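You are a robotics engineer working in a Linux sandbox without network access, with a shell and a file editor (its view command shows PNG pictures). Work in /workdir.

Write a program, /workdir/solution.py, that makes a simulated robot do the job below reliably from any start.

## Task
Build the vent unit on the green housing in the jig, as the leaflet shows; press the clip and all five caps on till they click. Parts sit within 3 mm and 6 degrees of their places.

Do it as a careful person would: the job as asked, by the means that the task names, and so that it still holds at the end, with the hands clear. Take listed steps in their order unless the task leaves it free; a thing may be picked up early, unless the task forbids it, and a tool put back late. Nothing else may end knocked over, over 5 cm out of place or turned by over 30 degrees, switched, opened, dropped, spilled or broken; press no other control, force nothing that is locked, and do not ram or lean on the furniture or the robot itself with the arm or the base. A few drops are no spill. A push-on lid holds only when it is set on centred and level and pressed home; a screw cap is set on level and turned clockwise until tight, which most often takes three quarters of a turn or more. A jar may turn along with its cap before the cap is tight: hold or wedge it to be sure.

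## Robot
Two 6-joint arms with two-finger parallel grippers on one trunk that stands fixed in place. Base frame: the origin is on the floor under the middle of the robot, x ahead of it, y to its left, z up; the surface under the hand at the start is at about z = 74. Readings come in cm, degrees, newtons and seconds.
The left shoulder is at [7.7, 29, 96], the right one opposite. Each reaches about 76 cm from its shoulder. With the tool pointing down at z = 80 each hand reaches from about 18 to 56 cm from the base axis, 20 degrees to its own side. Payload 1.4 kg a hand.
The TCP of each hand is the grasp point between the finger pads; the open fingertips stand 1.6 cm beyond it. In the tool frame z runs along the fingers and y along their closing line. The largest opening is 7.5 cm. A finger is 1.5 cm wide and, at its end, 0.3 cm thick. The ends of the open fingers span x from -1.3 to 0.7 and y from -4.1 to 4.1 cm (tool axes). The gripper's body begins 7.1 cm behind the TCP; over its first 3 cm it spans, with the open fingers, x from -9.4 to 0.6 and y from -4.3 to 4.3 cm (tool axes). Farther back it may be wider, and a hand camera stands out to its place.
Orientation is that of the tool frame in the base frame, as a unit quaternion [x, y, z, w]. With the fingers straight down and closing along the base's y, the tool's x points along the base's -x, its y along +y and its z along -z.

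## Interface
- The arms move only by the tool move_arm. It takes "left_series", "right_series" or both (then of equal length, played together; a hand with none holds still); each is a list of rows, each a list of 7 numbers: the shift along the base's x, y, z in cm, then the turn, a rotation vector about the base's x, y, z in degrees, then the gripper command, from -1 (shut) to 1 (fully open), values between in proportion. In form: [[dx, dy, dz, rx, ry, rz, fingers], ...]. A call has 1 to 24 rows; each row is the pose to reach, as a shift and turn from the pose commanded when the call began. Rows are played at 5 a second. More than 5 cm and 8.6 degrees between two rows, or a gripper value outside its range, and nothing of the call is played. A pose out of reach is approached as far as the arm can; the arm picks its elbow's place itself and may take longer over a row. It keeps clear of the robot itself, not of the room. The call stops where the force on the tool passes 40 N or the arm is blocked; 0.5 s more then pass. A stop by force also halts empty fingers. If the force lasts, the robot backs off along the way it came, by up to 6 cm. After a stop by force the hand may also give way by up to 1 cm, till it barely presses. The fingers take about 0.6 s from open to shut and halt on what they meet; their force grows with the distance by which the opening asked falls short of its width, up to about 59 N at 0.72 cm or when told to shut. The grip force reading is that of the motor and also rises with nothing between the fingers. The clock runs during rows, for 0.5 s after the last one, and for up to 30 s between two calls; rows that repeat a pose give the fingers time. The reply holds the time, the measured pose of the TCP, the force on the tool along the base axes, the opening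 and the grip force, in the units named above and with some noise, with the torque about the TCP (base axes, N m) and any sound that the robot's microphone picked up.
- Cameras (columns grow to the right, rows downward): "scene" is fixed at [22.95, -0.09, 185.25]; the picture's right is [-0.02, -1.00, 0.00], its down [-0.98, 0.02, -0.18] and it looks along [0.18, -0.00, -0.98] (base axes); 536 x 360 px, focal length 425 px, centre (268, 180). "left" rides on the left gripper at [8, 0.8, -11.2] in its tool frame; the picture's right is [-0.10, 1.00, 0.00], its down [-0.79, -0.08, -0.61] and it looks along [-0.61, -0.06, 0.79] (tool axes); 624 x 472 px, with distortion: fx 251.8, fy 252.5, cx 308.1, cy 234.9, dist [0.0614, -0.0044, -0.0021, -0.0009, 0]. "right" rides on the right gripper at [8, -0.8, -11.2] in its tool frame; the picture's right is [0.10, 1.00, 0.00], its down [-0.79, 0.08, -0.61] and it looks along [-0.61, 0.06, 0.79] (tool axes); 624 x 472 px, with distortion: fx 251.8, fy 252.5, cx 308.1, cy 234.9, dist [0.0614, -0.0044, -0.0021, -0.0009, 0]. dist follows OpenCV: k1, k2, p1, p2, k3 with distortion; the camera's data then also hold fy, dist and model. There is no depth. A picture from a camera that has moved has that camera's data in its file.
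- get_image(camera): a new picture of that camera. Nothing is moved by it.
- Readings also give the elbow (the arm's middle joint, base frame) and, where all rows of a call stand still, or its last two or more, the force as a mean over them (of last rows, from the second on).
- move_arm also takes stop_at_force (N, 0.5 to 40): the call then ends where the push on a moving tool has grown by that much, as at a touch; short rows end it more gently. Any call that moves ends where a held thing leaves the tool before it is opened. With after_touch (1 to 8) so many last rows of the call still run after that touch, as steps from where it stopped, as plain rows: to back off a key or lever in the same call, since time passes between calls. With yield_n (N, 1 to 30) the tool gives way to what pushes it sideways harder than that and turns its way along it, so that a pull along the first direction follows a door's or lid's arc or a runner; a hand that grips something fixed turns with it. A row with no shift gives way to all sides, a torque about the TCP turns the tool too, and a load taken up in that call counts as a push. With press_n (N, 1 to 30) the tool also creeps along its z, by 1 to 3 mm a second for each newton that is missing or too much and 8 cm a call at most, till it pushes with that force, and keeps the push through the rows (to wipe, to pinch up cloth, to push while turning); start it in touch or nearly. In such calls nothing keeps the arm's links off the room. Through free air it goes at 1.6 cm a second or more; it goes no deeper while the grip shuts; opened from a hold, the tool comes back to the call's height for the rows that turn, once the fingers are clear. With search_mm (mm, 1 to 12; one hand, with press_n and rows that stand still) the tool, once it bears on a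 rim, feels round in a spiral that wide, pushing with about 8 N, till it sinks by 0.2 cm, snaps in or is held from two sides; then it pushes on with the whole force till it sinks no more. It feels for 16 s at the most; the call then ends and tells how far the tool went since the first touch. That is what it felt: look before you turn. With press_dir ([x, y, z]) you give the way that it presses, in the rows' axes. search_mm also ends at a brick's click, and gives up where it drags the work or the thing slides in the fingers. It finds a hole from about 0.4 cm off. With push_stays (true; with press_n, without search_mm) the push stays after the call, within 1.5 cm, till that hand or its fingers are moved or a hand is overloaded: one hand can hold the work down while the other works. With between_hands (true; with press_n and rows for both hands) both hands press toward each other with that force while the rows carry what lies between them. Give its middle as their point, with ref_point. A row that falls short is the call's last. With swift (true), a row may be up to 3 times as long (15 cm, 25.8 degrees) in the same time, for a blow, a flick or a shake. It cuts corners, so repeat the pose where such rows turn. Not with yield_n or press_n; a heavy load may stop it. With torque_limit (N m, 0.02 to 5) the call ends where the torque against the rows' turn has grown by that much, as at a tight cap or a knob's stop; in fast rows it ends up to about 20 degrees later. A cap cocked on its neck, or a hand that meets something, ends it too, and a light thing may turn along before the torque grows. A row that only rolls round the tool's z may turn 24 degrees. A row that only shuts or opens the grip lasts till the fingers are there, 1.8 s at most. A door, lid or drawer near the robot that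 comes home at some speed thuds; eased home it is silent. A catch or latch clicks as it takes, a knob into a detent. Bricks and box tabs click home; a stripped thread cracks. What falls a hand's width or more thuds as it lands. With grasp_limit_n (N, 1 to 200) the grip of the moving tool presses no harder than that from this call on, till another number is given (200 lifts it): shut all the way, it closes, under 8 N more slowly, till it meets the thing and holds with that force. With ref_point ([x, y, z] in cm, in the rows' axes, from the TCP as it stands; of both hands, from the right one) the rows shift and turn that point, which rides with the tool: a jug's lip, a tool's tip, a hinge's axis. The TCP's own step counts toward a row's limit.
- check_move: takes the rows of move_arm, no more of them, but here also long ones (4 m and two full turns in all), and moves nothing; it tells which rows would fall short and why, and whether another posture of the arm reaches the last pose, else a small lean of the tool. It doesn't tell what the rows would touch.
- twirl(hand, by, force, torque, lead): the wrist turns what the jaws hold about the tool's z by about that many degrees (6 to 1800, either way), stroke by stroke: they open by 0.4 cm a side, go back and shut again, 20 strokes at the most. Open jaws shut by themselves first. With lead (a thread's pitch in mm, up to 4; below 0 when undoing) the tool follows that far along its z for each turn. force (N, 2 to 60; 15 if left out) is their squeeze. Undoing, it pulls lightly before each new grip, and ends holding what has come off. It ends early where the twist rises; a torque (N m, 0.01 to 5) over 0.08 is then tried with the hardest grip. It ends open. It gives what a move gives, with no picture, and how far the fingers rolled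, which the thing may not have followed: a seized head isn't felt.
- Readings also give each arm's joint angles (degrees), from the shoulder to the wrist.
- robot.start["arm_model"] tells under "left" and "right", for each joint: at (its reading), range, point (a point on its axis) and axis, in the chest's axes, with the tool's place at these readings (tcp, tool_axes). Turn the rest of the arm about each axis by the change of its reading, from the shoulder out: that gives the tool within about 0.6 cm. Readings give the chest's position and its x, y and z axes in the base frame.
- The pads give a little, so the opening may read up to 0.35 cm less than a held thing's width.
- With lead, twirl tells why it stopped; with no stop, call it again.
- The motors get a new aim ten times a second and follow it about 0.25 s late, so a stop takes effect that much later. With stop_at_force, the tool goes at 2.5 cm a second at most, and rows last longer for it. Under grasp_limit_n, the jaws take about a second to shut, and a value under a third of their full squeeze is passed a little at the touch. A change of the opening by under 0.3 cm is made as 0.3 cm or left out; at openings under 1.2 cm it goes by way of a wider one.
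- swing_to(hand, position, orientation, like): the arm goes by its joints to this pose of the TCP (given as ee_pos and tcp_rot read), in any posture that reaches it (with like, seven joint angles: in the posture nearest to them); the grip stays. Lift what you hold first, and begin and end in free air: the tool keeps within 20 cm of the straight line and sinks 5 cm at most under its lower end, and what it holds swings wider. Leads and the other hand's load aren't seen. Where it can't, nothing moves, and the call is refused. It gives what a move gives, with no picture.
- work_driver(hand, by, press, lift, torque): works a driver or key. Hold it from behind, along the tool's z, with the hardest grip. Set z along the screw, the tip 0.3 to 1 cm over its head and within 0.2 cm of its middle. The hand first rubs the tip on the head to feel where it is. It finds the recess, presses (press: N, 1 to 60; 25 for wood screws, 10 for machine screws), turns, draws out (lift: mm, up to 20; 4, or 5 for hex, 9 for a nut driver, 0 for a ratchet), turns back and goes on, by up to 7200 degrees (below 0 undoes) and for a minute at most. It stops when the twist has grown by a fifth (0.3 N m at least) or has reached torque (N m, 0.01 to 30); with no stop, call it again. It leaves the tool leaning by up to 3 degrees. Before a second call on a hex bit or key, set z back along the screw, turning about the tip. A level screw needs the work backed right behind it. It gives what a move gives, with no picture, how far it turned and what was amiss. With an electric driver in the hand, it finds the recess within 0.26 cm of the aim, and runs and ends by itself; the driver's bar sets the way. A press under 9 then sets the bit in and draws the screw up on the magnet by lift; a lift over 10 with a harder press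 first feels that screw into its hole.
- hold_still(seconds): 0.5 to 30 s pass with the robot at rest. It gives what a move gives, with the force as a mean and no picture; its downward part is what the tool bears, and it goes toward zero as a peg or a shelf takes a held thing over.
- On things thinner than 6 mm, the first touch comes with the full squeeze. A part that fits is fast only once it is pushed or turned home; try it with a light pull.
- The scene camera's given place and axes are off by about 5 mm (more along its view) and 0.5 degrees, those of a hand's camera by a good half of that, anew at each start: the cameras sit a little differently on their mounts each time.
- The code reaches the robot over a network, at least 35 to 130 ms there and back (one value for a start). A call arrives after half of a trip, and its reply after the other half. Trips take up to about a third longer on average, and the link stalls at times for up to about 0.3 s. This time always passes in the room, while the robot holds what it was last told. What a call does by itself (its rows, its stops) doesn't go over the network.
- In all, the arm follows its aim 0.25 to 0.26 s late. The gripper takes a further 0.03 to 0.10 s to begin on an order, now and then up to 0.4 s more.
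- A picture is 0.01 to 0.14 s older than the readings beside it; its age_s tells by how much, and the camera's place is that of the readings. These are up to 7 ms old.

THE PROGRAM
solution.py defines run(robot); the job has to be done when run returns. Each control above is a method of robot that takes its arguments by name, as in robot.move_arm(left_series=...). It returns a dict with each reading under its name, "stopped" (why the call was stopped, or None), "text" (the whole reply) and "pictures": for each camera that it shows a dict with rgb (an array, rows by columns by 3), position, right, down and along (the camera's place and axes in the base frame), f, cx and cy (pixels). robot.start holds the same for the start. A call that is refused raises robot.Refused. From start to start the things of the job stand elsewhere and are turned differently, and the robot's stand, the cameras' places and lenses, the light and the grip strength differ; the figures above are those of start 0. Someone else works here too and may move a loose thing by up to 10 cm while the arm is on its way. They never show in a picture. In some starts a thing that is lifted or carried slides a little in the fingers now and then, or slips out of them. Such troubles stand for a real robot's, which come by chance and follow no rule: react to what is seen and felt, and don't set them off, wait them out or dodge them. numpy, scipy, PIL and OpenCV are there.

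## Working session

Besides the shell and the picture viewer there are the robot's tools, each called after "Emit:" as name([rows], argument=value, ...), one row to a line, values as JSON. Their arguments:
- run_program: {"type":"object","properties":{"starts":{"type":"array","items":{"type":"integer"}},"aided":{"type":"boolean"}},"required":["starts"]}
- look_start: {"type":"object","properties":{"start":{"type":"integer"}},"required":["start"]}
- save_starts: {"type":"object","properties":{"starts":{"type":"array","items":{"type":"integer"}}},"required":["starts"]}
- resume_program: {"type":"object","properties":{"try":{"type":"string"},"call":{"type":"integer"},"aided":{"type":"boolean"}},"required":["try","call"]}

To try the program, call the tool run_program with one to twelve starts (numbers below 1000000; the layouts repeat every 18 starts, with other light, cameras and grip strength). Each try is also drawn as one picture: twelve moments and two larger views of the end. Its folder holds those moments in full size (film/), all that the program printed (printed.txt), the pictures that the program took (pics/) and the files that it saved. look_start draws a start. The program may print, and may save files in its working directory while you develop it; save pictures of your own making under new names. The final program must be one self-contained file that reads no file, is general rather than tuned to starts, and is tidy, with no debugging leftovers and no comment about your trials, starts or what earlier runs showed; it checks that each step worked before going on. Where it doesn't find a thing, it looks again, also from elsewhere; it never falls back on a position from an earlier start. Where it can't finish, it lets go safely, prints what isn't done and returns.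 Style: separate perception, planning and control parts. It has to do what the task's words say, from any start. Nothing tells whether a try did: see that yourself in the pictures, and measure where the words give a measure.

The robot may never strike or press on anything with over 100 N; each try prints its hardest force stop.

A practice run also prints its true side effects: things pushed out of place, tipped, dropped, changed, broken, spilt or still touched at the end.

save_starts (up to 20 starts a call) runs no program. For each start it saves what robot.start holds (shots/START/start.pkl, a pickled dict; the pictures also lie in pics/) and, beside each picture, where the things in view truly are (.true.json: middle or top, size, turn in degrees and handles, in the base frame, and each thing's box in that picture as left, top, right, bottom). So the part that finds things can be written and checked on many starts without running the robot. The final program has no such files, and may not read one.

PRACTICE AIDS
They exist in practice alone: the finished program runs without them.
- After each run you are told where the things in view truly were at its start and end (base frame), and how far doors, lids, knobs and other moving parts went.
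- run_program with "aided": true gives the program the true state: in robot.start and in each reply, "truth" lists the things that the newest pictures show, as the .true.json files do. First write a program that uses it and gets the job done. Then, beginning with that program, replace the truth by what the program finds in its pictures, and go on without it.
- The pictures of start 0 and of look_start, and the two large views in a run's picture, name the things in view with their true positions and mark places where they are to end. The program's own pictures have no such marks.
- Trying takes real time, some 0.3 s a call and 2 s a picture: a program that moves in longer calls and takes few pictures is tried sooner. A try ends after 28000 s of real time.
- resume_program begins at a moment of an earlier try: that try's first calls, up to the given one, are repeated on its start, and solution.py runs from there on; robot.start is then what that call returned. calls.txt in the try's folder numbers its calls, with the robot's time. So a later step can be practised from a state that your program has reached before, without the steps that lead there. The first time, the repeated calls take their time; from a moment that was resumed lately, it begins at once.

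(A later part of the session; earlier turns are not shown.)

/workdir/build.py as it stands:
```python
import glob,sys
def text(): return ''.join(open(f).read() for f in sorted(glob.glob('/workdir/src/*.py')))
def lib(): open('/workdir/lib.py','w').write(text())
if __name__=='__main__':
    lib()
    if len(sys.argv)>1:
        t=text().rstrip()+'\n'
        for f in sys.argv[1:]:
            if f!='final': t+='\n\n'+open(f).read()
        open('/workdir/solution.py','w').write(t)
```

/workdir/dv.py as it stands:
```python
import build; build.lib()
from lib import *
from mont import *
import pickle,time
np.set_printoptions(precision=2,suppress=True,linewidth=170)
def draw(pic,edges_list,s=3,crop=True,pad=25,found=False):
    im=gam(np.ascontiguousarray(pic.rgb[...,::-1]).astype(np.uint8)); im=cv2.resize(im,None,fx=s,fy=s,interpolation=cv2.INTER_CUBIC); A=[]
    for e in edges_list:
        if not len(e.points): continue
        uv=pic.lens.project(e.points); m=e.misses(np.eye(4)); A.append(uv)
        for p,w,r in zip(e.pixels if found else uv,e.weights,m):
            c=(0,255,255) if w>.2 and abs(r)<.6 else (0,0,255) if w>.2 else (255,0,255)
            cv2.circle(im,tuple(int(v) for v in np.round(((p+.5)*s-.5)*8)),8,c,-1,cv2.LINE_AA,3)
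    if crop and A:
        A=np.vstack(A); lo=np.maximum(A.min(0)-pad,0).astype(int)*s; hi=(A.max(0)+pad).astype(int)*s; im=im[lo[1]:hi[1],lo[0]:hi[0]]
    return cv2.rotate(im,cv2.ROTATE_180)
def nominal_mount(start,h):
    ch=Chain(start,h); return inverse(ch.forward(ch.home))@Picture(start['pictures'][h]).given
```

```bash
cd /workdir && cat src/f_control.py src/g_job.py
```

```text
# ======================================================================================
# Control
# ======================================================================================


class Trouble(Exception):
    """A step has not worked."""


class Arm:
    """One arm with its gripper and camera.  Its poses are in the jig's axes and are those of the true fingers."""

    LAG = np.array([0.15, 0.35, 0.25, 0.25, 0.22, 0.25])
    MOST_ROWS = 24

    def __init__(self, robot, side):
        self.robot, self.side = robot, side
        self.chain = Chain(robot.start, side)
        self.joints = self.chain.home
        self._read(robot.start)
        self.aim, self.grip, self.load = self.joints, 1.0, None
        self.first_picture = Picture(robot.start["pictures"][side])
        given = inverse(self.chain.forward(self.joints)) @ self.first_picture.given
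        self.mount = find_mount(self.first_picture, given, self.opening)[0]
        self.calibration, self.correction = None, np.eye(4)

    def _read(self, reply):
        tool = pose(reply[self.side + "_ee_pos"], Rotation.from_quat(reply[self.side + "_tcp_rot"]).as_matrix())
        self.joints = self.chain.solve(tool, np.array(reply[self.side + "_joint angles"])[self.chain.used])[0]
        self.opening = max(reply[self.side + "_gripper_width"], 0.0)

    def foot(self):
        return apply(self.calibration.base, self.chain.points[0])

    def camera_at(self, joints):
        return self.correction @ self.calibration.camera(joints)

    def tool_at(self, joints):
        return self.camera_at(joints) @ inverse(self.mount)

    def tool(self):
        return self.tool_at(self.joints)

    def solve(self, tools, seed=None, margin=0.0):
        return self.calibration.solve(inverse(self.correction) @ tools @ self.mount, seed, margin)

    def hand(self):
        """The hand and its load, in the camera's axes."""
        things = [(hand_shape(self.opening), np.eye(4))] + ([] if self.load is None else [self.load.thing()])
        return seen_from(self.mount, things)

    def look(self):
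        picture = Picture(self.robot.get_image(camera=self.side)["pictures"][self.side])
        return View(picture, self.camera_at(self.joints), self.hand())

    def learn(self, camera, information):
        """Takes in where the camera has been seen to be."""
        self.calibration.learn(self.joints, camera, information)
        self.correction = camera @ inverse(self.calibration.camera(self.joints))

    def play(self, rows, **options):
        """Plays rows of joint angles in one call."""
        begin = self.chain.forward(self.aim)
        series = [[float(v) for v in (*(tool - begin)[:3, 3], *turn_of(tool @ inverse(begin)), self.grip)]
                  for tool in self.chain.forward(np.array(rows))]
        reply = self.robot.move_arm(**{self.side + "_series": series}, **options)
        self._read(reply)
        cut_short = reply["stopped"] or "out of reach" in reply["text"] or "press_n" in options
        self.aim = self.joints if cut_short else rows[-1]
        return reply

    def follow(self, way, pace=1.0, **options):
        """Moves along a way of joint angles, aiming a little beyond its end to make up for friction."""
        rows = timed(self.chain, np.vstack([self.aim, way]), pace)
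        heading = np.clip((rows[-1] - np.vstack([self.joints, rows])[-min(4, len(rows) + 1)]) / 0.3, -1, 1)
        rows = np.vstack([rows[:-1], [rows[-1] + self.LAG * heading] * 2, rows[-1:]])
        for part in np.array_split(rows, -(-len(rows) // self.MOST_ROWS)):
            reply = self.play(part, **options)
            if reply["stopped"]:
                break
        return reply

    def travel(self, obstacles, goal):
        """Goes up, across and down to these joint angles."""
        reply = self.follow(plan_way(self, obstacles, goal, self.load))
        self.correction = np.eye(4)
        if reply["stopped"]:
            raise Trouble("the %s arm was stopped on its way: %s" % (self.side, reply["stopped"]))

    def move_to(self, tool, pace=0.35, **options):
        return self.follow(straight_way(self, self.aim, tool), pace, **options)

    def settle(self, tool, tolerance, tries=6):
        """Brings the fingertips to a pose by small pushes, for the joints stick and slip."""
        wanted = self.solve(tool, self.joints)[0]
        for _ in range(tries):
            miss = apply(self.tool(), TIP * UP) - apply(tool, TIP * UP)
            if np.linalg.norm(miss * [1, 1, 0.4]) < tolerance:
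                return True
            error = wanted - self.joints
            push = wanted + self.LAG * np.clip(error / 0.15, -1, 1)
            self.play([push, push, wanted])
        return False

    def set_opening(self, opening, **options):
        self.grip = float(np.clip(2 * opening / WIDEST - 1, -1, 1))
        return self.play([self.aim] * 3, **options)


# ======================================================================================
# The job
# ======================================================================================

# Views of the jig for calibration: distance, lean and twist.
JIG_VIEWS = ((36, 10, 0), (28, 25, 30), (24, 0, -30), (21, 20, 0))
# Points that an arm looks at to find the parts: ahead of its foot, and toward the other arm.
TABLE_VIEWS = ((56, 18), (54, -8), (30, -10), (27, 20))


class Job:
    """Finds the things, and fits the parts one after the other."""

    def __init__(self, robot):
        self.robot, self.bench = robot, Bench()
        self.arms = [Arm(robot, side) for side in ("left", "right")]
        scene = Picture(robot.start["pictures"]["scene"])
        jig = guess_jig(View(scene, scene.given, []),
                        [View(arm.first_picture, arm.first_picture.given, arm.hand()) for arm in self.arms])
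        for arm in self.arms:
            arm.calibration = Calibration(arm.chain, inverse(jig), arm.mount)
        self.active = None

    # ---- Getting about

    def beside(self, arm, ahead, inward, height=0.0):
        """A point given from an arm's foot: ahead, and toward the other arm."""
        foot = arm.chain.points[0]
        point = apply(arm.calibration.base, [foot[0] + ahead, foot[1] - np.sign(foot[1]) * inward, foot[2]])
        return np.r_[point[:2], height]

    def park(self, arm):
        place = self.beside(arm, 22, -6, 24)
        tool = pose(place, hand_axes(heading_of(place - arm.foot()), 0))
        arm.travel(Obstacles(self.bench), arm.solve(tool, margin=MARGIN)[0])

    def send(self, arm, joints, without=None):
        """Takes an arm somewhere, once the other is out of its way."""
        for other in self.arms:
            if other is not arm and self.active is not arm:
                self.park(other)
        self.active = arm
        arm.travel(Obstacles(self.bench, without), joints)

    def view_of(self, arm, point, distance, lean, twist=0.0):
        joints = plan_view(arm, Obstacles(self.bench), point, distance, lean, twist)
        if joints is None:
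            return None
        self.send(arm, joints)
        return arm.look()

    # ---- Finding the things

    def anchor(self, arm, view, doubt):
        """Corrects a view's camera, and the arm's calibration, by the jig in it.  Tells whether that worked."""
        fit = find_camera(view, self.bench, doubt)
        if fit.support < 0.5 or len(fit.edges.points) < 60:
            return False
        view.camera = fit.pose
        arm.learn(fit.pose, fit.information)
        return True

    def calibrate(self, arm):
        views = []
        for distance, lean, twist in JIG_VIEWS * 2:
            view = self.view_of(arm, 2 * UP, distance, lean, twist)
            if view is None:
                continue
            if self.anchor(arm, view, 5 if views else 10):
                views.append(view)
            elif not views:
                place, score = match_marks(view, JIG_MARKS, 90)
                if score > 0.35:
                    arm.calibration.base = inverse(place) @ arm.calibration.base
            if len(views) == len(JIG_VIEWS):
                return views
        raise Trouble("the %s hand's camera can't make out the jig" % arm.side)

    def take_stock(self, views):
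        """Adds to the bench what these views show of the things that are lacking."""
        bench = self.bench
        if bench.rack is None:
            found = [rack for rack in (find_rack(view, bench) for view in views) if rack]
            bench.rack = max(found, key=lambda rack: rack[1])[0] if found else None
        sightings = [part for kind in bench.missing() for view in views for part in find_parts(view, kind, bench)]
        bench.loose += merge_sightings(sightings, bench.loose + bench.fitted)

    def survey(self):
        views = []
        for arm in self.arms:
            views += self.calibrate(arm)
            for ahead, inward in TABLE_VIEWS:
                views.append(self.view_of(arm, self.beside(arm, ahead, inward), 38, 25 if ahead > 40 else 0))
        views = [view for view in views if view is not None]
        self.bench.walls, self.bench.off_table = find_walls(views), find_off_table(views)
        self.take_stock(views)

    # ---- Taking a part

    def measure(self, view, part, prior, reach):
        """Refines the pose of a loose part from a view.  Tells whether the part is there."""
        fit = view.fit(part.kind.shape, part.pose, prior, self.bench.things(part), reach)
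        if fit.support < 0.5:
            return False
        part.pose = flat_pose(fit.pose[:3, 3], yaw_of(fit.pose if part.kind.period else part.pose))
        part.information = fit.information
        return True

    def take(self, arm, part, grasp):
        kind = part.kind
        arm.grip = 2 * open_for(kind)[0] / WIDEST - 1
        self.send(arm, arm.solve(shifted(part.pose @ grasp, 6 * UP), margin=MARGIN)[0])
        view = arm.look()
        p0=part.pose
        if not self.measure(view, part, information_of(0.8, 0.8, 0.25, 0.3, 0.3, 3), 16):
            raise Trouble("the %s isn't where it was" % kind.name)
        p1=part.pose
        arm.move_to(shifted(part.pose @ grasp, 0.7 * UP))
        if not self.measure(arm.look(), part, loosened(part.information, 0.04, 0.2), 8):
            raise Trouble("the %s isn't where it was" % kind.name)
        arm.move_to(part.pose @ grasp)
        arm.settle(part.pose @ grasp, 0.15, 3)
        held = inverse(arm.tool()) @ part.pose
        e=(arm.tool()-part.pose@grasp)[:3,3]
        arm.set_opening(0, grasp_limit_n=kind.squeeze)
        note('take',kind.name,arm.side,'lean %.0f'%(180-tilt_of(grasp)),(p1-p0)[:3,3],(part.pose-p1)[:3,3],'z %.2f'%part.pose[2,3],'err',e,'open',arm.opening)
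        if abs(arm.opening - kind.width) > 0.45:
            raise Trouble("the fingers have missed the %s" % kind.name)
        held[1, 3] = 0
        self.bench.loose.remove(part)
        arm.load = Part(kind, held)
        arm.load.information = loosened(part.information, 0.05, 1.0)

    # ---- Fitting a part

    def measure_load(self, arm, view):
        load = arm.load
        seen = inverse(arm.mount) @ load.pose
        others = view.hand[:1] + View(view.picture, view.camera, []).around(self.bench.things())
        fit = fit_edges(view.picture, seen, [(load.kind.shape, seen)], others, load.information, 8)
        note('  load %.2f'%fit.support,len(fit.edges.points),step_between(seen,fit.pose))
        if fit.support > 0.5:
            load.pose = arm.mount @ fit.pose
            view.hand = arm.hand()
        return fit.support > 0.5

    def sight(self, arm):
        view = arm.look()
        c=view.camera
        ok=self.anchor(arm, view, 1)
        note('  anchor',ok,(view.camera-c)[:3,3],turn_of(view.camera@inverse(c)))
        self.measure_load(arm, view)

    def put(self, arm, seat, place):
        load = arm.load

        def at(height):
            return place @ pose((height - place[2, 3]) * UP) @ inverse(load.pose)

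        def where():
            P=arm.tool() @ load.pose
            return np.r_[(P-place)[:2,3],P[2,3],turn_of(P@inverse(place))]

        self.send(arm, arm.solve(at(seat.entry + 1.5), margin=1)[0])
        self.sight(arm)
        arm.move_to(at(seat.entry + 0.35))
        arm.settle(at(seat.entry + 0.35), 0.08)
        self.sight(arm)
        arm.settle(at(seat.entry + 0.35), 0.06)
        note('  hover',where())
        r=arm.move_to(at(seat.entry - 0.9),0.15)
        note('  dip',where(),r[arm.side+'_contact_force'])
        if where()[2] > seat.entry - 0.35:
            arm.look()
            r=arm.play([arm.aim]*3,press_n=12 if seat.kind not in (CLIP,CAP,DUST_CAP) else 25,search_mm=4,press_dir=[0,0,-1])
            note('  search',where(),r[arm.side+'_contact_force'])
        if place[2,3] > seat.pose[2,3]+0.1:
            arm.move_to(at(place[2,3]),0.2)
        else:
            for deeper in (0.3, 1.0, 1.7) if seat.kind in (CLIP,CAP,DUST_CAP) else (0.3,):
                r=arm.move_to(at(place[2,3]-deeper),0.2)
                note('  down',where(),r[arm.side+'_contact_force'],arm.opening)
                if 'click' in r['text']: break
        self.sight(arm)
        arm.aim=arm.aim; arm.play([arm.joints]*2)
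        arm.set_opening(open_for(seat.kind)[1])
        arm.load = None
        arm.move_to(shifted(arm.tool(), 4 * UP))
        view = arm.look()
        self.anchor(arm, view, 1)
        place=seat.pose
        fit = view.fit(seat.kind.shape, place, information_of(0.1, 0.1, 0.5, 3, 3, 1), self.bench.things(), 8)
        note('  fitted %.2f'%fit.support,step_between(place,fit.pose))
        self.bench.fitted.append(Part(seat.kind, place))

    def fit_part(self, seat):
        part = min(self.bench.loose_of(seat.kind), key=lambda part: gap_between(part.pose, seat.pose))
        while True:
            transfer, direct = plan_transfer(self.arms, self.bench, part, seat)
            if transfer is None:
                raise Trouble("no arm reaches")
            arm = transfer.arm
            note(seat.kind.name,'cost %.1f'%transfer.cost,direct,transfer.place[:3,3])
            self.take(arm, part, transfer.grasp)
            if direct:
                return self.put(arm, seat, transfer.place)
            self.send(arm, arm.solve(shifted(transfer.place @ inverse(arm.load.pose),2*UP), margin=1)[0])
            arm.move_to(shifted(transfer.place @ inverse(arm.load.pose),-0.1*UP))
            part.pose=level(arm.tool()@arm.load.pose,0)
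            arm.set_opening(open_for(seat.kind)[1])
            arm.load=None
            self.bench.loose.append(part)
```

```bash
cd /workdir && cat devlog.py x_job.py rv.py t14.py; ls runs runs/012*; 
```

```text
import pickle, time
np.set_printoptions(precision=2, suppress=True, linewidth=170)
DEV = dict(views=[], moves=[], fits=[], notes=[], n=0, calls=0)
def note(*a):
    t=' '.join(('%.2f'%x if isinstance(x,float) else str(x)) for x in a); DEV['notes'].append('[c%d p%d] '%(DEV['calls'],DEV['n'])+t)
_look = Arm.look
def look(self):
    v = _look(self); DEV['n'] += 1; DEV['calls'] += 1; v.picture.n = DEV['n']
    DEV['views'].append(dict(n=DEV['n'], side=self.side, png=cv2.imencode('.png', v.picture.rgb.astype(np.uint8))[1], lens=v.picture.lens.__dict__, given=v.picture.given,
        camera=v.camera, joints=self.joints, opening=self.opening, mount=self.mount, load=self.load and (self.load.kind.name, self.load.pose), call=DEV['calls'], bench=bench_state()))
    DEV['views'][-1]['view'] = v
    return v
Arm.look = look
def bench_state():
    b = DEV['job'].bench
    return dict(loose=[(p.kind.name,p.pose) for p in b.loose], fitted=[(p.kind.name,p.pose) for p in b.fitted], rack=b.rack)
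_play = Arm.play
def play(self, rows, **o):
    before = self.joints, self.aim; r = _play(self, rows, **o); DEV['calls'] += 1
    DEV['moves'].append(dict(call=DEV['calls'], side=self.side, rows=np.array(rows), before=before, joints=self.joints, options=o, grip=self.grip, tool=self.tool(), reply={k:v for k,v in r.items() if k!='pictures'}))
    extra = [l for l in r['text'].split('\n') if not l.startswith(('t:','left_','right_','chest','left joints','right joints'))]
    if r['stopped'] or extra: note('reply', r['stopped'], extra)
    return r
Arm.play = play
_fit = fit_edges
def fit_edges(picture, pivot, things, others, prior, reach, start=np.zeros(6)):
    f = _fit(picture, pivot, things, others, prior, reach, start); e = f.edges
    if hasattr(picture,'n'):
        name = 'jig' if things[0][0] is JIG else ([k.name for k in KINDS if k.shape is things[0][0]]+['other'])[0]
        DEV['fits'].append(dict(n=picture.n, name=name, support=f.support, step=step_between(pivot,f.pose), uv=picture.lens.project(e.points).astype(np.float32), w=e.weights.astype(np.float32), miss=e.misses(np.eye(4)).astype(np.float32) if len(e.points) else [], pose=f.pose))
    return f
_init = Job.__init__
def init(self, robot):
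    DEV['job'] = self; _init(self, robot)
Job.__init__ = init
def dump(robot):
    job = DEV.pop('job')
    for v in DEV['views']: v['anchored'] = v.pop('view').camera
    DEV['start'] = {k:v for k,v in robot.start.items() if k!='pictures'}
    DEV['cal'] = {a.side:(a.calibration.base,a.calibration.errors,a.mount) for a in job.arms}
    DEV['walls'] = job.bench.walls; DEV['off'] = job.bench.off_table; DEV['job']=job; DEV['bench']=bench_state(); DEV.pop('job')
    pickle.dump(DEV, open('log.pkl','wb')); open('notes.txt','w').write('\n'.join(DEV['notes'])+'\n')
def run(robot):
    job=Job(robot)
    try:
        job.survey()
        note('missing',[k.name for k in job.bench.missing()])
        for seat in SEATS:
            try: job.fit_part(seat)
            except Trouble as e:
                note('TROUBLE',e)
                if 'no arm' not in str(e): break
        job.park(job.active)
    except Exception:
        import traceback; traceback.print_exc()
    dump(robot)
"""review helpers: python3 rv.py RUN first last [crop]"""
from dv import *
import json,sys,glob
HOUS={**{s:(51.8,5.3) for s in(0,3,5,11,16)},**{s:(41.8,15.3) for s in(1,2,6,9,14)},4:(56.8,.3),**{s:(51.8,10.3) for s in(7,8,10)},12:(51.8,.3),13:(51.8,.3),15:(46.8,15.3),17:(51.8,15.3)}
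KN={k.name:k for k in KINDS}
def load(run):
    run=sorted(glob.glob(f'/workdir/runs/{run}*'))[0]; return pickle.load(open(run+'/log.pkl','rb'))
def pic_of(v):
    rgb=cv2.imdecode(v['png'],1); l=v['lens']; G=v['given']
    return Picture(dict(rgb=rgb,f=l['focal'][0],fy=l['focal'][1],cx=l['centre'][0]+.5,cy=l['centre'][1]+.5,dist=[l[k] for k in('k1','k2','p1','p2','k3')],position=G[:3,3],right=G[:3,0],down=G[:3,1],along=G[:3,2]))
def view_of(v,anchored=True):
    op=v['opening']
    th=[(hand_shape(op),np.eye(4))]+([(KN[v['load'][0]].shape,v['load'][1])] if v['load'] else [])
    return View(pic_of(v),v['anchored'] if anchored else v['camera'],seen_from(v['mount'],th))
def bench_of(b,D=None):
    B=Bench(); B.loose=[Part(KN[n],T) for n,T in b['loose']]; B.fitted=[Part(KN[n],T) for n,T in b['fitted']]; B.rack=b['rack']
    if D: B.walls=D['walls']; B.off_table=D['off']
    return B
def overlay(D,n,box=None,s=1,dots=True):
    v=D['views'][n-1]; im=gam(cv2.imdecode(v['png'],1)[...,::-1].copy()); im=cv2.resize(im,None,fx=s,fy=s,interpolation=cv2.INTER_CUBIC)
    for f in D['fits'] if dots else []:
        if f['n']==n and (f['support']>.3 or f['name']=='jig'):
            for p,w,r in zip(f['uv'],f['w'],f['miss']):
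                c=(0,255,255) if w>.2 and abs(r)<.7 else (0,0,255) if w>.2 else (255,0,255)
                cv2.circle(im,tuple(int(x) for x in np.round(((p+.5)*s-.5)*8)),6 if s<2 else 8,c,-1,cv2.LINE_AA,3)
    im=cv2.rotate(im,cv2.ROTATE_180)
    return im if box is None else im[box[1]*s:box[3]*s,box[0]*s:box[2]*s]
def sheet(D,ns,box=None,s=1,cols=4,scale=1,dots=True):
    mont([overlay(D,n,box,s,dots) for n in ns],cols,'/workdir/v/m.png',scale,['p%d c%d %s'%(n,D['views'][n-1]['call'],D['views'][n-1]['side'][0]) for n in ns])
def truth(s):
    T=json.load(open(f'/workdir/shots/{s%18}/pics/000_scene.true.json'))['things']
    for h in('left','right'):
        for t in json.load(open(f'/workdir/shots/{s%18}/pics/000_{h}.true.json'))['things']:
            if not any(t['centre']==u['centre'] for u in T): T.append(t)
    return [(t['name'],np.array(t['centre'][:2])-HOUS[s%18]) for t in T]
if __name__=='__main__':
    D=load(sys.argv[1]); ns=[int(x) for x in sys.argv[2].split(',')] if ',' in sys.argv[2] else list(range(int(sys.argv[2]),min(int(sys.argv[3]),len(D['views']))+1))
    m=sys.argv[-1]
    if m=='c': sheet(D,ns,(190,170,430,370),2,3 if len(ns)<=9 else 4,1 if len(ns)<=9 else .8)
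    elif m=='p': sheet(D,ns,(190,170,430,370),2,3 if len(ns)<=9 else 4,1 if len(ns)<=9 else .8,False)
    else: sheet(D,ns,None,1,4 if len(ns)>6 else 3 if len(ns)>4 else 2,.62 if len(ns)>6 else .8 if len(ns)>4 else 1)
from rv import *
import json
class FakeArm(Arm):
    def __init__(s,st,side,H):
        s.side=side; s.chain=Chain(st,side); s.mount=nominal_mount(st,side); s.calibration=Calibration(s.chain,pose([-H[0],-H[1],-74]),s.mount); s.correction=np.eye(4); s.joints=s.aim=s.chain.home; s.opening=7.5; s.load=None
nm={'brass bush':BUSH,'fan wheel':FAN,'pleated filter':FILTER,'rubber damper':DAMPER,'slotted vent cover':COVER,'spindle clip':CLIP,'corner cap':CAP,'dust cap':DUST_CAP}
for s in map(int,sys.argv[1:]):
    st=pickle.load(open(f'shots/{s}/start.pkl','rb')); H=HOUS[s]; B=Bench(); B.rack=pose([9,25.95,0])
    B.loose=[Part(nm[t['name']],flat_pose([t['centre'][0]-H[0],t['centre'][1]-H[1],1.2 if 'filter' in t['name'] else 0],t['yaw'])) for t in json.load(open(f'shots/{s}/pics/000_scene.true.json'))['things']]
    B.off_table=np.array([(-21,y) for y in range(-60,60)])
    arms=[FakeArm(st,h,H) for h in('left','right')]; o=[]; t=time.time()
    for seat in SEATS:
        if not B.loose_of(seat.kind): continue
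        part=min(B.loose_of(seat.kind), key=lambda part: gap_between(part.pose, seat.pose))
        for k in range(3):
            tr,i=plan_transfer(arms,B,part,seat)
            if tr is None: o.append('NONE-%s%s'%(seat.kind.name.split()[-1],part.pose[:2,3].round())); break
            o.append('%s%s%.0f/%.0f%s'%(seat.kind.name.split()[-1][:3],tr.arm.side[0].upper(),180-tilt_of(tr.grasp),tr.cost,'>' if not i else 't%.0f'%tilt_of(tr.place) if tilt_of(tr.place)>1 else '+%.1f'%(tr.place-seat.pose)[2,3] if (tr.place-seat.pose)[2,3]>.1 else ''))
            if i: break
            part.pose=tr.place
        B.loose.remove(part); B.fitted.append(Part(seat.kind,seat.pose))
    print(s,' '.join(o),'%.0fs'%(time.time()-t),flush=True)
runs:
002_start1
003_start0
004_start0
004_start1
005_start1
006_start0
007_start0
008_start0
009_start0
009_start6
010_start0
011_start0
012_start2

runs/012_start2:
calls.txt
film
film.png
log.pkl
notes.txt
pics
printed.txt
solution.py
```

```bash
cd /workdir && cat runs/012_start2/notes.txt | cut -c1-260 | head -150; cat dv.py mont.py; ls start0/pics shots/0/pics
```

```text
[c34 p16] missing []
[c34 p16] brass bush cost 1.4 True [0.   0.   1.18]
[c41 p18] take brass bush left lean 0 [-0.07 -0.22  0.1 ] [-0.1  -0.04  0.02] z 0.13 err [-0.03  0.06  0.12] open 1.08
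[c43 p19]   anchor True [ 0.04 -0.02 -0.02] [-0.05  0.16  0.08]
[c43 p19]   load 0.94 67 [ 0.03 -0.05 -0.03  0.01 -0.12  0.  ]
[c45 p20]   anchor True [ 0.06  0.07 -0.02] [ 0.04 -0.09  0.16]
[c45 p20]   load 0.94 66 [ 0.02 -0.03 -0.04 -0.19 -0.06  0.  ]
[c49 p20]   hover [-0.05  0.02  4.58  0.05  0.14 -0.03]
[c50 p20]   dip [ 0.07  0.03  3.37 -0.1  -0.07 -0.03] [0.1, -0.5, -0.5]
[c51 p20]   down [ 0.05 -0.05  1.06 -0.1  -0.07 -0.03] [2.2, -0.7, -0.3] 1.08
[c52 p21]   anchor True [0.07 0.01 0.05] [ 0.09  0.18 -0.2 ]
[c52 p21]   load 0.84 41 [ 0.01 -0.01 -0.01  0.13  0.21  0.  ]
[c56 p22]   fitted 0.88 [-0.   -0.02 -0.02  0.11  0.78  0.  ]
[c56 p22] fan wheel cost 2.0 True [0.   0.   1.43]
[c62 p24] take fan wheel left lean 14 [ 0.73 -0.18  0.35] [ 0.02  0.2  -0.12] z 0.22 err [ 0.   -0.06  0.34] open 2.26
[c65 p25]   anchor True [ 0.01 -0.07  0.05] [ 0.04  0.17 -0.09]
[c65 p25]   load 0.22 166 [ 0.05 -0.1   0.02  0.14  0.55 -0.41]
[c68 p26]   anchor True [-0.03 -0.01 -0.04] [-0.09 -0.08 -0.01]
[c68 p26]   load 0.24 169 [ 0.05 -0.06  0.03 -0.01  0.7  -0.17]
[c68 p26]   hover [-0.03 -0.01  4.03 -0.01  0.1  -0.1 ]
[c69 p26]   dip [ 0.2  -0.11  3.14 -0.09 -0.36  0.01] [1.1, -1.3, 3.4]
[c70 p26]   down [ 0.14 -0.24  3.   -0.06 -0.37 -0.22] [-0.1, 0.4, 10.5] 2.26
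[c71 p27]   anchor True [0.03 0.15 0.17] [-0.08  0.08  0.14]
[c71 p27]   load 0.30 169 [ 0.07 -0.06  0.02 -0.02  0.76 -0.25]
[c75 p28]   fitted 0.17 [ 0.01 -0.01  0.14  0.93  0.91 -0.  ]
[c75 p28] spindle clip cost 6.6 False [-18. -21.   0.]
[c84 p30] take spindle clip left lean 37 [-0.02  0.12  0.03] [-0.05 -0.03  0.05] z 0.08 err [ 0.05 -0.16  0.4 ] open 1.66
[c85 p30] reply None ["left hand out of reach, approached as far as the arm can: row 17 (row 17: the arm would meet the robot's body; short by 2.5 cm and 0.0 degrees)"]
[c86 p30] reply None ["left hand out of reach, approached as far as the arm can: row 2 (row 2: the arm would meet the robot's body; short by 0.9 cm and 0.0 degrees)"]
[c87 p30] spindle clip cost 2.4 True [0.  0.  3.7]
[c96 p32] take spindle clip left lean 0 [-1.45 -0.4  -0.03] [-0.07 -0.03  0.14] z 0.11 err [-0.16  0.18  0.21] open 1.70
[c98 p33]   anchor True [0.04 0.03 0.  ] [-0.06  0.07 -0.03]
[c98 p33]   load 0.76 37 [ 0.03 -0.03  0.07  0.06  0.1  -0.  ]
[c106 p34]   anchor True [-0.04  0.06  0.07] [-0.01 -0.05  0.1 ]
[c106 p34]   load 0.72 36 [ 0.    0.    0.   -0.03  0.02 -0.  ]
[c112 p34]   hover [-0.06  0.25  5.5  -0.04 -0.19 -0.39]
[c113 p34]   dip [-0.11  0.13  5.36 -0.04 -0.2  -0.39] [-1.1, 0.5, 10.2]
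[c115 p35] reply stopped in row 3 (left hand): it sank and bears again, or is held from two sides; the commanded pose is now the measured one ['the left tool went since the first touch: [0.3, -0.18, -1.91]', 'heard: snap', 'stopped in row 3 (left hand): it san
[c115 p35]   search [ 0.08 -0.07  3.61  1.14  0.67 -0.75] [-0.6, -0.9, -1.1]
[c116 p35]   down [ 0.24 -0.    3.58  0.15 -0.57 -0.28] [-0.6, -0.3, 2.7] 1.70
[c117 p35]   down [ 0.25 -0.02  3.54  0.03 -0.55 -0.27] [-0.5, 0.5, 5.7] 1.70
[c118 p35]   down [ 0.28  0.02  3.48 -0.07 -0.42 -0.16] [-1.9, 0.0, 7.2] 1.70
[c119 p36]   anchor True [-0.19 -0.02  0.03] [-0.21 -0.32 -0.09]
[c119 p36]   load 0.84 37 [-0.01  0.01  0.04 -0.01 -0.    0.  ]
[c123 p37]   fitted 0.98 [ 0.03  0.    0.02 -0.12  0.02  0.  ]
[c123 p37] filter cost 2.4 True [6.3  0.   1.18]
[c132 p39] take filter left lean 0 [-0.04  0.27  0.11] [-0.02  0.16  0.02] z 1.33 err [-0.08 -0.19 -0.47] open 0.44
[c134 p40]   anchor True [-0.03  0.21 -0.07] [-0.25  0.07  0.12]
[c134 p40]   load 0.96 48 [-0.03 -0.01 -0.   -0.1  -0.48  0.45]
[c142 p41]   anchor True [ 0.03 -0.01  0.06] [ 0.35 -0.03 -0.07]
[c142 p41]   load 0.98 52 [-0.02  0.01  0.   -0.01  0.1  -0.04]
[c148 p41]   hover [ 0.06 -0.08  3.53  0.    0.36 -0.05]
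[c149 p41]   dip [ 0.06 -0.1   2.43 -0.07  0.12 -0.05] [-1.6, 0.3, 0.1]
[c150 p41]   down [ 0.14 -0.13  1.23 -0.06 -0.05 -0.05] [-0.5, -0.9, 3.3] 0.44
[c151 p42]   anchor True [0.04 0.01 0.04] [ 0.04  0.18 -0.01]
[c151 p42]   load 0.92 40 [-0.01 -0.   -0.    0.01 -0.24 -0.2 ]
[c155 p43]   fitted 0.93 [ 0.01  0.05  0.12 -1.44  0.43 -0.25]
[c155 p43] filter cost 1.6 True [-0.   -6.3   1.18]
[c164 p45] take filter left lean 0 [0.01 0.33 0.11] [ 0.    0.12 -0.08] z 1.23 err [ 0.11 -0.19 -0.3 ] open 0.44
[c166 p46]   anchor True [ 0.09 -0.13 -0.03] [0.43 0.58 0.27]
[c166 p46]   load 0.94 50 [ 0.02 -0.01  0.01  0.4   0.18  0.28]
[c174 p47]   anchor True [ 0.07 -0.03 -0.05] [0.17 0.04 0.11]
[c174 p47]   load 0.89 48 [-0.   -0.    0.01 -0.09  0.07  0.1 ]
[c180 p47]   hover [ 0.12 -0.18  3.63 -0.06 -0.33  0.01]
[c181 p47]   dip [-0.02 -0.1   3.31 -0.07 -0.22 -0.1 ] [-1.0, -0.1, 3.6]
[c183 p48] reply stopped in row 3 (left hand): it sank and bears again, or is held from two sides; the commanded pose is now the measured one ['the left tool went since the first touch: [0.37, 0.06, -1.34]', 'stopped in row 3 (left hand): it sank and bears aga
[c183 p48]   search [ 0.18 -0.15  2.04 -0.86  2.06  0.39] [-0.3, 0.4, 0.4]
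[c184 p48]   down [ 0.35 -0.2   2.03 -0.98 -0.58  0.14] [2.7, 0.5, 5.7] 0.44
[c185 p49]   anchor True [-0.04  0.17  0.2 ] [-0.38 -0.14  0.08]
[c185 p49]   load 0.76 49 [ 0.01 -0.02  0.    0.69  0.38 -0.04]
[c189 p50]   fitted 0.82 [-0.04  0.01  0.23 -1.54 -1.96  0.92]
[c189 p50] filter cost 1.5 True [0.   6.3  1.18]
[c196 p52] take filter left lean 0 [0.09 0.33 0.1 ] [-0.01  0.07 -0.03] z 1.27 err [ 0.02 -0.1  -0.21] open 0.44
[c198 p53]   anchor True [ 0.09  0.22 -0.21] [-0.86  0.38  0.01]
[c198 p53]   load 0.98 53 [-0.03 -0.02  0.02 -0.05 -0.57  0.49]
[c206 p54]   anchor True [-0.02 -0.07  0.  ] [ 0.23 -0.06 -0.11]
[c206 p54]   load 0.96 53 [-0.02 -0.01  0.01 -0.15 -0.33 -0.05]
[c212 p54]   hover [ 0.13 -0.1   3.8  -0.1  -0.43 -0.16]
[c213 p54]   dip [ 0.35 -0.08  3.18 -0.2  -0.77 -0.15] [-0.1, -0.6, 3.8]
[c214 p54]   down [ 0.32 -0.06  2.95 -0.09 -0.77 -0.16] [-3.7, 0.7, 11.7] 0.44
[c215 p55]   anchor True [-0.09 -0.03  0.19] [-0.17 -0.24 -0.11]
[c215 p55]   load 0.83 52 [-0.01  0.01  0.05  0.18 -0.57 -0.3 ]
[c219 p56]   fitted 0.95 [ 0.01  0.    0.18 -0.06 -0.31 -0.99]
[c219 p56] filter cost 2.4 True [-6.3   0.    1.18]
[c225 p58] take filter left lean 7 [-0.19  0.43  0.06] [ 0.   -0.03  0.04] z 1.30 err [ 0.09 -0.03  0.04] open 0.44
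[c227 p59]   anchor True [ 0.09 -0.05 -0.05] [ 0.61  0.17 -0.05]
[c227 p59]   load 0.95 47 [-0.03 -0.01 -0.02  0.5  -0.55  0.34]
[c235 p60]   anchor True [-0.05 -0.01  0.01] [0.01 0.03 0.1 ]
[c235 p60]   load 0.96 49 [-0.03  0.    0.01  0.04 -0.05 -0.1 ]
[c241 p60]   hover [ 0.14 -0.09  3.84 -0.27 -0.22 -0.1 ]
[c242 p60]   dip [ 0.28 -0.12  3.33 -0.42 -0.37  0.08] [-1.0, 0.9, 5.0]
[c244 p61] reply None ['the left tool went since the first touch: [0.06, 0.01, -0.03]']
[c244 p61]   search [ 0.42 -0.18  3.23 -0.83 -2.34  0.27] [-1.0, 0.7, 10.0]
[c245 p61]   down [ 0.44 -0.12  3.04 -0.14 -1.26  0.12] [-1.8, 1.7, 24.5] 0.44
[c246 p62]   anchor True [0.04 0.   0.3 ] [-0.12 -0.18 -0.04]
[c246 p62]   load 0.96 50 [ 0.   -0.01  0.02 -0.24  0.03 -0.  ]
[c250 p63]   fitted 0.00 [ 0.   -0.    0.   -0.01  0.1  -0.04]
[c250 p63] rubber damper cost 2.3 True [-5.6  -5.6   3.61]
[c259 p65] take rubber damper left lean 0 [0.12 0.09 0.02] [ 0.06  0.03 -0.02] z -0.01 err [-0.84  0.17 -0.07] open 1.66
[c261 p66]   anchor True [-0.03  0.05 -0.02] [-0.06 -0.01  0.05]
[c261 p66]   load 0.80 51 [-0.03  0.06 -0.08 -0.35 -0.09  0.  ]
[c269 p67]   anchor True [-0.04  0.01  0.02] [ 0.16  0.03 -0.05]
[c269 p67]   load 0.78 51 [ 0.   -0.   -0.02  0.02  0.   -0.  ]
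[c275 p67]   hover [-1.1   0.32  4.78 -1.59  1.7   0.02]
[c276 p67]   dip [-1.05  0.25  4.47 -1.95  1.67  0.14] [0.5, -1.0, 4.9]
[c277 p67]   down [-1.04  0.21  4.26 -2.06  1.69  0.4 ] [-1.1, 0.6, 11.0] 1.64
[c278 p68]   anchor True [-0.1   0.02  0.18] [-0.09 -0.17 -0.05]
[c278 p68]   load 0.72 50 [ 0.   -0.01 -0.02 -0.06  0.03 -0.  ]
[c282 p69]   fitted 0.06 [ 0.    0.01 -0.11 -0.05 -0.03  0.  ]
[c282 p69] rubber damper cost 3.0 True [-5.6   5.6   3.61]
[c291 p71] take rubber damper left lean 7 [ 0.04 -0.07  0.06] [-0.06  0.03  0.11] z 0.17 err [-0.79  0.18 -0.04] open 1.66
[c293 p72]   anchor True [0.03 0.04 0.05] [-0.25  0.25 -0.13]
[c293 p72]   load 0.58 54 [ 0.02 -0.07  0.    0.16  0.03 -0.  ]
[c301 p73]   anchor True [0.06 0.03 0.04] [-0.    0.04  0.18]
[c301 p73]   load 0.61 55 [ 0.01 -0.03 -0.03  0.03 -0.04 -0.  ]
[c307 p73]   hover [-0.61  0.18  5.67 -2.74 -0.98 -0.26]
[c308 p73]   dip [-0.99  0.04  3.84 -2.92 -0.08 -0.29] [-1.6, 0.3, 3.5]
[c309 p73]   down [-0.9   0.02  3.27 -2.98 -0.33 -0.41] [-2.1, 1.5, 12.4] 1.66
[c310 p74]   anchor False [0. 0. 0.] [0. 0. 0.]
[c310 p74]   load 0.28 47 [ 0.   -0.02  0.05  0.07  0.04  0.  ]
[c314 p75]   fitted 0.10 [ 0.02 -0.01  0.38  0.08  0.19  0.  ]
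[c314 p75] rubber damper cost 4.8 True [ 5.6  -5.6   3.61]
[c321 p77] take rubber damper right lean 27 [ 0.28 -0.03 -0.12] [ 0.02  0.14 -0.1 ] z -0.21 err [ 0.07  0.03 -0.05] open 1.63
[c324 p78]   anchor False [0. 0. 0.] [ 0.  0. -0.]
[c324 p78]   load 0.67 62 [ 0.08  0.03  0.04 -0.15  0.08  0.  ]
[c332 p79]   anchor False [0. 0. 0.] [ 0. -0. -0.]
[c332 p79]   load 0.70 61 [ 0.05  0.03 -0.03 -0.05 -0.1   0.  ]
[c338 p79]   hover [ 0.01  0.    6.33 -0.07  0.01 -0.15]
[c339 p79]   dip [ 0.08  0.08  5.08  0.16 -0.29 -0.13] [-1.5, -1.4, -0.4]
[c340 p79]   down [ 0.16  0.21  3.46  0.16 -0.29 -0.13] [1.2, 3.0, 0.6] 1.72
[c341 p80]   anchor False [0. 0. 0.] [-0.  0.  0.]
[c341 p80]   load 0.50 26 [-0.    0.   -0.01  0.02 -0.01 -0.  ]
[c345 p81]   fitted 0.80 [ 0.03 -0.01 -0.05  0.47 -0.32  0.  ]
[c345 p81] rubber damper cost 0.9 False [-18. -15.   0.]
[c351 p83] take rubber damper right lean 0 [ 0.51  0.68 -0.04] [ 0.03  0.14 -0.18] z -0.23 err [-0.01 -0.11 -0.04] open 1.63
[c354 p83] rubber damper cost 2.6 True [5.6  5.6  3.61]
[c364 p85] take rubber damper left lean 0 [ 0.14 -0.3   0.03] [-0.1  -0.04  0.07] z 0.11 err [-0.74  0.14 -0.22] open 1.66
[c366 p86]   anchor False [0. 0. 0.] [-0.  0. -0.]
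[c366 p86]   load 0.72 51 [-0.01 -0.04 -0.06 -0.04  0.07 -0.  ]
[c374 p87]   anchor False [0. 0. 0.] [-0. -0.  0.]
[c374 p87]   load 0.63 48 [-0.01 -0.02 -0.04 -0.02  0.1  -0.  ]
[c380 p87]   hover [-1.12  0.17  5.37 -1.39  2.    0.03]
[c381 p87]   dip [-1.04  0.2   5.26 -1.27  1.7   0.03] [0.2, 0.2, 6.5]
[c382 p87]   down [-1.03  0.26  5.12 -1.16  1.65  0.28] [-1.7, 0.2, 13.3] 1.64
[c383 p88]   anchor False [0. 0. 0.] [ 0. -0. -0.]
[c383 p88]   load 0.64 49 [-0.02 -0.01 -0.03 -0.01 -0.01 -0.  ]
[c387 p89]   fitted 0.00 [ 0.    0.    0.01 -0.02  0.1  -0.  ]
[c387 p89] cover cost 1.1 True [0.   0.   4.81]
[c396 p91] take cover left lean 0 [ 0.11 -0.24  0.13] [ 0.03 -0.02 -0.04] z 0.08 err [-0.88  0.44 -0.33] open 2.50
[c398 p92]   anchor True [0.11 0.09 0.05] [0.2  0.07 0.25]
import build; build.lib()
from lib import *
from mont import *
import pickle,time
np.set_printoptions(precision=2,suppress=True,linewidth=170)
def draw(pic,edges_list,s=3,crop=True,pad=25,found=False):
    im=gam(np.ascontiguousarray(pic.rgb[...,::-1]).astype(np.uint8)); im=cv2.resize(im,None,fx=s,fy=s,interpolation=cv2.INTER_CUBIC); A=[]
    for e in edges_list:
        if not len(e.points): continue
        uv=pic.lens.project(e.points); m=e.misses(np.eye(4)); A.append(uv)
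        for p,w,r in zip(e.pixels if found else uv,e.weights,m):
            c=(0,255,255) if w>.2 and abs(r)<.6 else (0,0,255) if w>.2 else (255,0,255)
            cv2.circle(im,tuple(int(v) for v in np.round(((p+.5)*s-.5)*8)),8,c,-1,cv2.LINE_AA,3)
    if crop and A:
        A=np.vstack(A); lo=np.maximum(A.min(0)-pad,0).astype(int)*s; hi=(A.max(0)+pad).astype(int)*s; im=im[lo[1]:hi[1],lo[0]:hi[0]]
    return cv2.rotate(im,cv2.ROTATE_180)
def nominal_mount(start,h):
    ch=Chain(start,h); return inverse(ch.forward(ch.home))@Picture(start['pictures'][h]).given
import cv2, numpy as np, sys
def mont(files, cols, out, scale=1.0, labels=None):
    ims=[cv2.imread(f) if isinstance(f,str) else f for f in files]
    ims=[cv2.resize(i,None,fx=scale,fy=scale,interpolation=cv2.INTER_AREA if scale<1 else cv2.INTER_CUBIC) for i in ims]
    h=max(i.shape[0] for i in ims); w=max(i.shape[1] for i in ims)
    rows=(len(ims)+cols-1)//cols
    M=np.zeros((rows*h,cols*w,3),np.uint8)
    for k,i in enumerate(ims):
        r,c=divmod(k,cols); M[r*h:r*h+i.shape[0],c*w:c*w+i.shape[1]]=i
        cv2.putText(M,str(labels[k] if labels else k),(c*w+4,r*h+16),0,0.55,(0,255,255),1)
    cv2.imwrite(out,M)
def up(rgb): return cv2.rotate(np.ascontiguousarray(rgb[...,::-1]),cv2.ROTATE_180)
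def zoom(im,x0,y0,x1,y1,s): return cv2.resize(im[y0:y1,x0:x1],None,fx=s,fy=s,interpolation=cv2.INTER_CUBIC)
def gam(im,g=0.8,k=1.2): return np.clip(255*(im/255.)**g*k,0,255).astype(np.uint8)
def grid(im,x0,y0,x1,y1,s,step=20):
    z=zoom(im,x0,y0,x1,y1,s).copy()
    for x in range(-(-x0//step)*step,x1,step):
        X=int((x-x0+.5)*s); cv2.line(z,(X,0),(X,8),(0,255,255),1); cv2.putText(z,str(x),(X-12,20),0,0.4,(0,255,255),1)
    for y in range(-(-y0//step)*step,y1,step):
        Y=int((y-y0+.5)*s); cv2.line(z,(0,Y),(8,Y),(0,255,255),1); cv2.putText(z,str(y),(10,Y+4),0,0.4,(0,255,255),1)
    return z
shots/0/pics:
000_left.json
000_left.png
000_left.true.json
000_right.json
000_right.png
000_right.true.json
000_scene.json
000_scene.png
000_scene.true.json

start0/pics:
000_left.json
000_left.png
000_right.json
000_right.png
000_scene.json
000_scene.png
```

View /workdir/runs/012_start2/film.png

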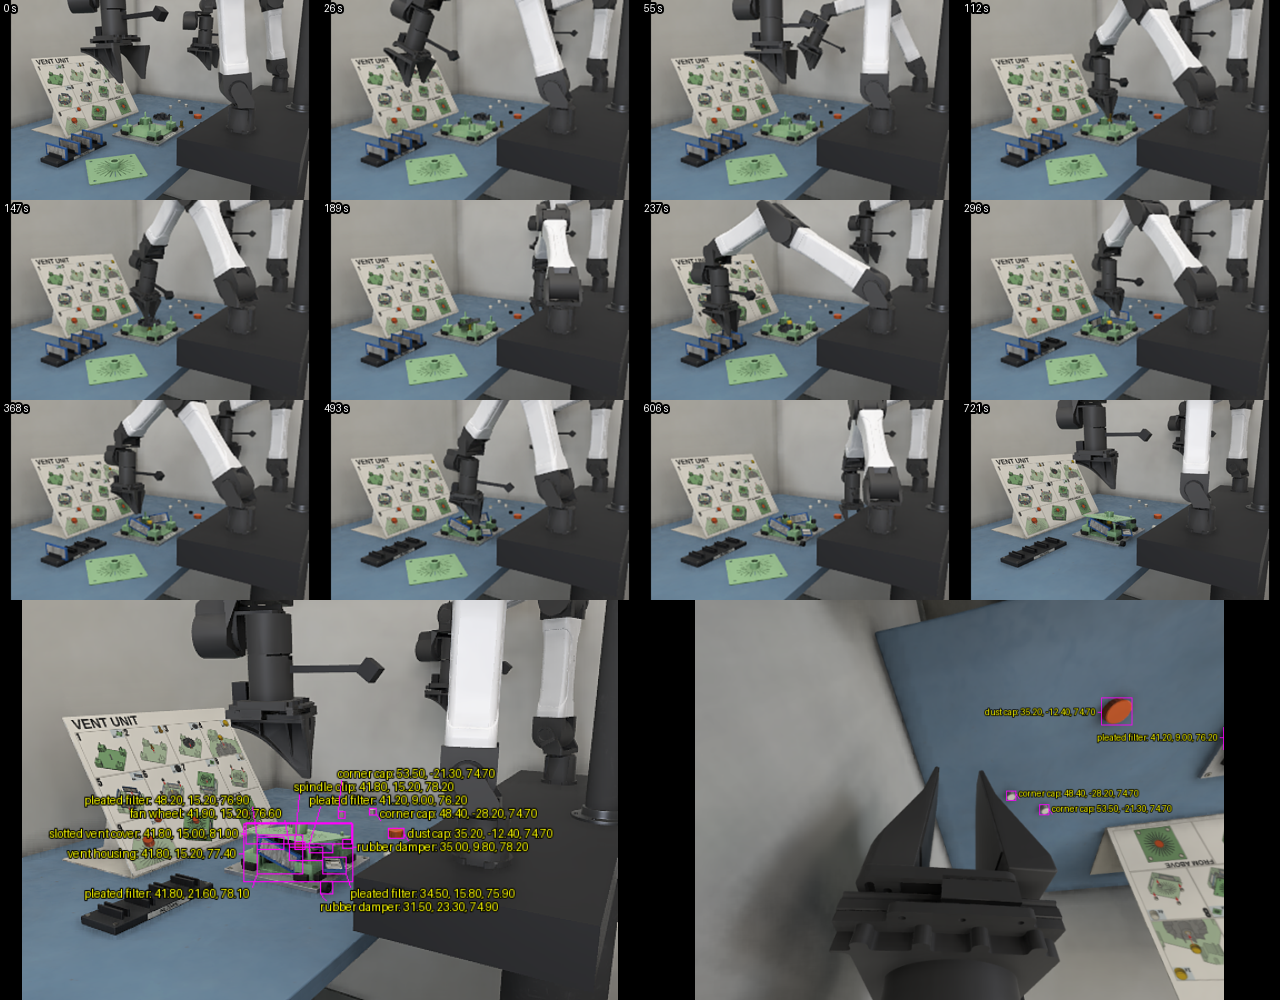

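```bash
cd /workdir && cat x_fric2.py; echo ------; cat fr.py; echo -----; for r in 007 008 010 011; do echo == $r; head -c 1500 runs/${r}_start0/printed.txt; done
```

```text
import pickle
def ori(yaw,lean): return Rotation.from_euler('ZY',[yaw,-lean],degrees=True).as_matrix()@np.diag([-1.,1,-1])
def run(robot):
    out=[]
    for h,P,yaw,lean in(('left',[50,15,92],-20,25),('right',[50,-12,92],30,25)):
        ch=Chain(robot.start,h)
        rd=lambda r:pose(r[h+'_ee_pos'],Rotation.from_quat(r[h+'_tcp_rot']).as_matrix())
        st=dict(cmd=rd(robot.start))
        def play(Ts,tag,**kw):
            c=st['cmd']; rows=[[*map(float,T[:3,3]-c[:3,3]),*map(float,turn_of(T[:3,:3]@c[:3,:3].T)),1.] for T in Ts]
            r=robot.move_arm(**{h+'_series':rows},**kw); st['cmd']=Ts[-1]
            out.append((h,tag,ch.solve(Ts[-1])[0],ch.solve(rd(r))[0],r)); return r
        def goq(q0,q1,tag,n=None):
            n=n or int(np.ceil(np.abs(q1-q0).max()/3)); return play(list(ch.forward(np.linspace(q0,q1,n+1)[1:])),tag)
        def wait(t):
            r=robot.hold_still(seconds=t); out.append((h,'wait%g'%t,ch.solve(st['cmd'])[0],ch.solve(rd(r))[0],r))
        q0=ch.solve(st['cmd'])[0]; q,m=ch.solve(pose(P,ori(yaw,lean))); print(q,m,ch.straight)
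        goq(q0,q,'go'); wait(.5); rng=np.random.default_rng(0)
        def pulse(A,tag,n=1):
            m=out[-1][3]; play(list(ch.forward(np.array([m]+[m+A]*n+[m]))),(tag,A,n))
        for j in range(5):
            for a in(.3,.45,.6,.75,.9,1.2):
                for s in(1,-1): pulse(np.eye(6)[j]*a*s*(.7 if j==0 else 1),'one')
        for k in range(30): pulse(rng.uniform(.3,1.1,6)*rng.choice([-1,1],6)*[.7,1,1,1,1,1],'all')
        goq(q,q0,'back',24)
    pickle.dump(out,open('log.pkl','wb'))
------
from dv import *
from kin import Kin
for run in('004_start1','004_start0'):
    L=pickle.load(open(f'runs/{run}/log.pkl','rb'))
    for h in('left','right'):
        K=Kin(L['start']['arm_model'][h],np.array(L['start']['chest position'])); prev=None; E=[];Dq=[]
        for k,(hh,p,R,r) in enumerate(L['moves']):
            if hh!=h: continue
            q0=np.array(r[h+'_joint angles'])[K.idx]
            qc,_=K.ik(p,R,q0); qm,_=K.ik(np.array(r[h+'_ee_pos']),Rotation.from_quat(r[h+'_tcp_rot']).as_matrix(),q0)
            if prev is not None:
                d=qc-prev[0]
                if abs(d).max()>2: E.append(qc-qm); Dq.append(d)
                elif run[-1]=='1' and k<48: print('dc',d,'dm',qm-prev[1],'lag',qc-qm)
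            prev=qc,qm
        E=np.array(E);Dq=np.array(Dq)
        print(run,h)
        for i in range(6):
            a=E[Dq[:,i]>1.5,i]; b=E[Dq[:,i]<-1.5,i]; print('  J',i,'up %.2f±%.2f down %.2f±%.2f'%(a.mean(),a.std(),b.mean(),b.std()))
-----
== 007
[18.71961327 30.23501709 80.76864752 43.9995761  89.46628689 -1.13909358] 1.83455280967832e-07 13.737774358649503
[21.7309238  32.93256828 76.55988068 45.74547448 86.50550395 -7.52330933] 1.2346761011034197e-07 13.768102579485785
== 008
== 010
now  [-14.   7.  94.  76.  90.   3.] 0.74 896 dcam [0.11 0.35 0.86] dtcp [0.16 0.33 0.91] [ 0.09 -0.3  -0.24]
3s   [-14.   7.  94.  76.  90.   3.] 0.73 899 dcam [0.13 0.37 0.86] dtcp [0.18 0.35 0.9 ] [ 0.04 -0.24 -0.21]
now  [33.  9. 92. 77. 89. -5.] 0.85 784 dcam [-0.56 -0.21 -0.43] dtcp [-0.3  -0.1  -0.32] [ 0.3  -1.24  0.49]
3s   [33.  9. 92. 77. 89. -5.] 0.85 784 dcam [-0.54 -0.16 -0.42] dtcp [-0.29 -0.08 -0.31] [ 0.18 -1.19  0.45]
now  [10.  8. 93. 76. 90. -0.] 0.85 846 dcam [-0.1  -0.25  0.4 ] dtcp [ 0.   -0.18  0.47] [ 0.45 -0.62 -0.02]
3s   [10.  8. 93. 76. 90. -0.] 0.85 846 dcam [-0.03 -0.32  0.43] dtcp [ 0.06 -0.24  0.5 ] [ 0.54 -0.56 -0.  ]
now  [-14.   7.  94.  76. 115.  35.] 0.00 0 dcam [0. 0. 0.] dtcp [0. 0. 0.] [-0. -0. -0.]
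3s   [-14.   7.  94.  76. 115.  35.] 0.00 0 dcam [0. 0. 0.] dtcp [0. 0. 0.] [ 0. -0. -0.]
now  [-14.  30.  94.  50. 115.  35.] 0.00 0 dcam [0. 0. 0.] dtcp [0. 0. 0.] [-0.  0.  0.]
3s   [-14.  30.  94.  50. 115.  35.] 0.00 0 dcam [0. 0. 0.] dtcp [0. 0. 0.] [0. 0. 0.]
now  [ 10.  30.  94.  50. 100.  10.] 0.73 855 dcam [-0.07  0.19  1.23] dtcp [-0.11  0.27  1.19] [0.53 0.31 0.03]
3s   [ 10.  30.  94.  50. 100.  10.] 0.74 854 dcam [-0.06  0.26  1.22] dtcp [-0.1   0.31  1.17] [ 0.5   0.31 -0.09]
now  [33. 30. 94. 50. 90. -0.] 0.84 876 dcam [ 0.17  0.13 -0.02] dtcp [0.22 0.13 0.03] [ 0.   -0.36 -0.03]
3s   [33. 30. 94. 50. 90. -0.] 0.85 878 dcam [0.21 0.22 0.02] dtcp [0.27 0.22 0.07] [-0.02 -0.35  0.06]
now  [-14.   7.  94.  76.  90.   3.] 0.74 8== 011
45 2.4/1.4/0 1.9/0.8/0 1.4/0.3/-0 1.3/0.2/3 1.2/0.1/4
55 1.0/2.4/0 0.5/1.9/-1 0.1/1.5/-1 -0.5/0.8/0 -0.9/0.5/0 -1.3/0.2/1 -1.4/0.2/3 -1.5/0.1/5
65 1.0/5.0/1 0.5/4.5/0 0.0/4.0/1 -0.5/3.4/-0 -1.0/3.0/-0 -1.1/2.8/4 -1.2/2.8/8 -1.2/2.7/11
75 1.0/7.4/-1 0.5/6.8/0 -0.0/6.3/1 -0.5/5.8/-0 -0.7/5.7/4 -0.7/5.6/9 -0.8/5.6/13
```

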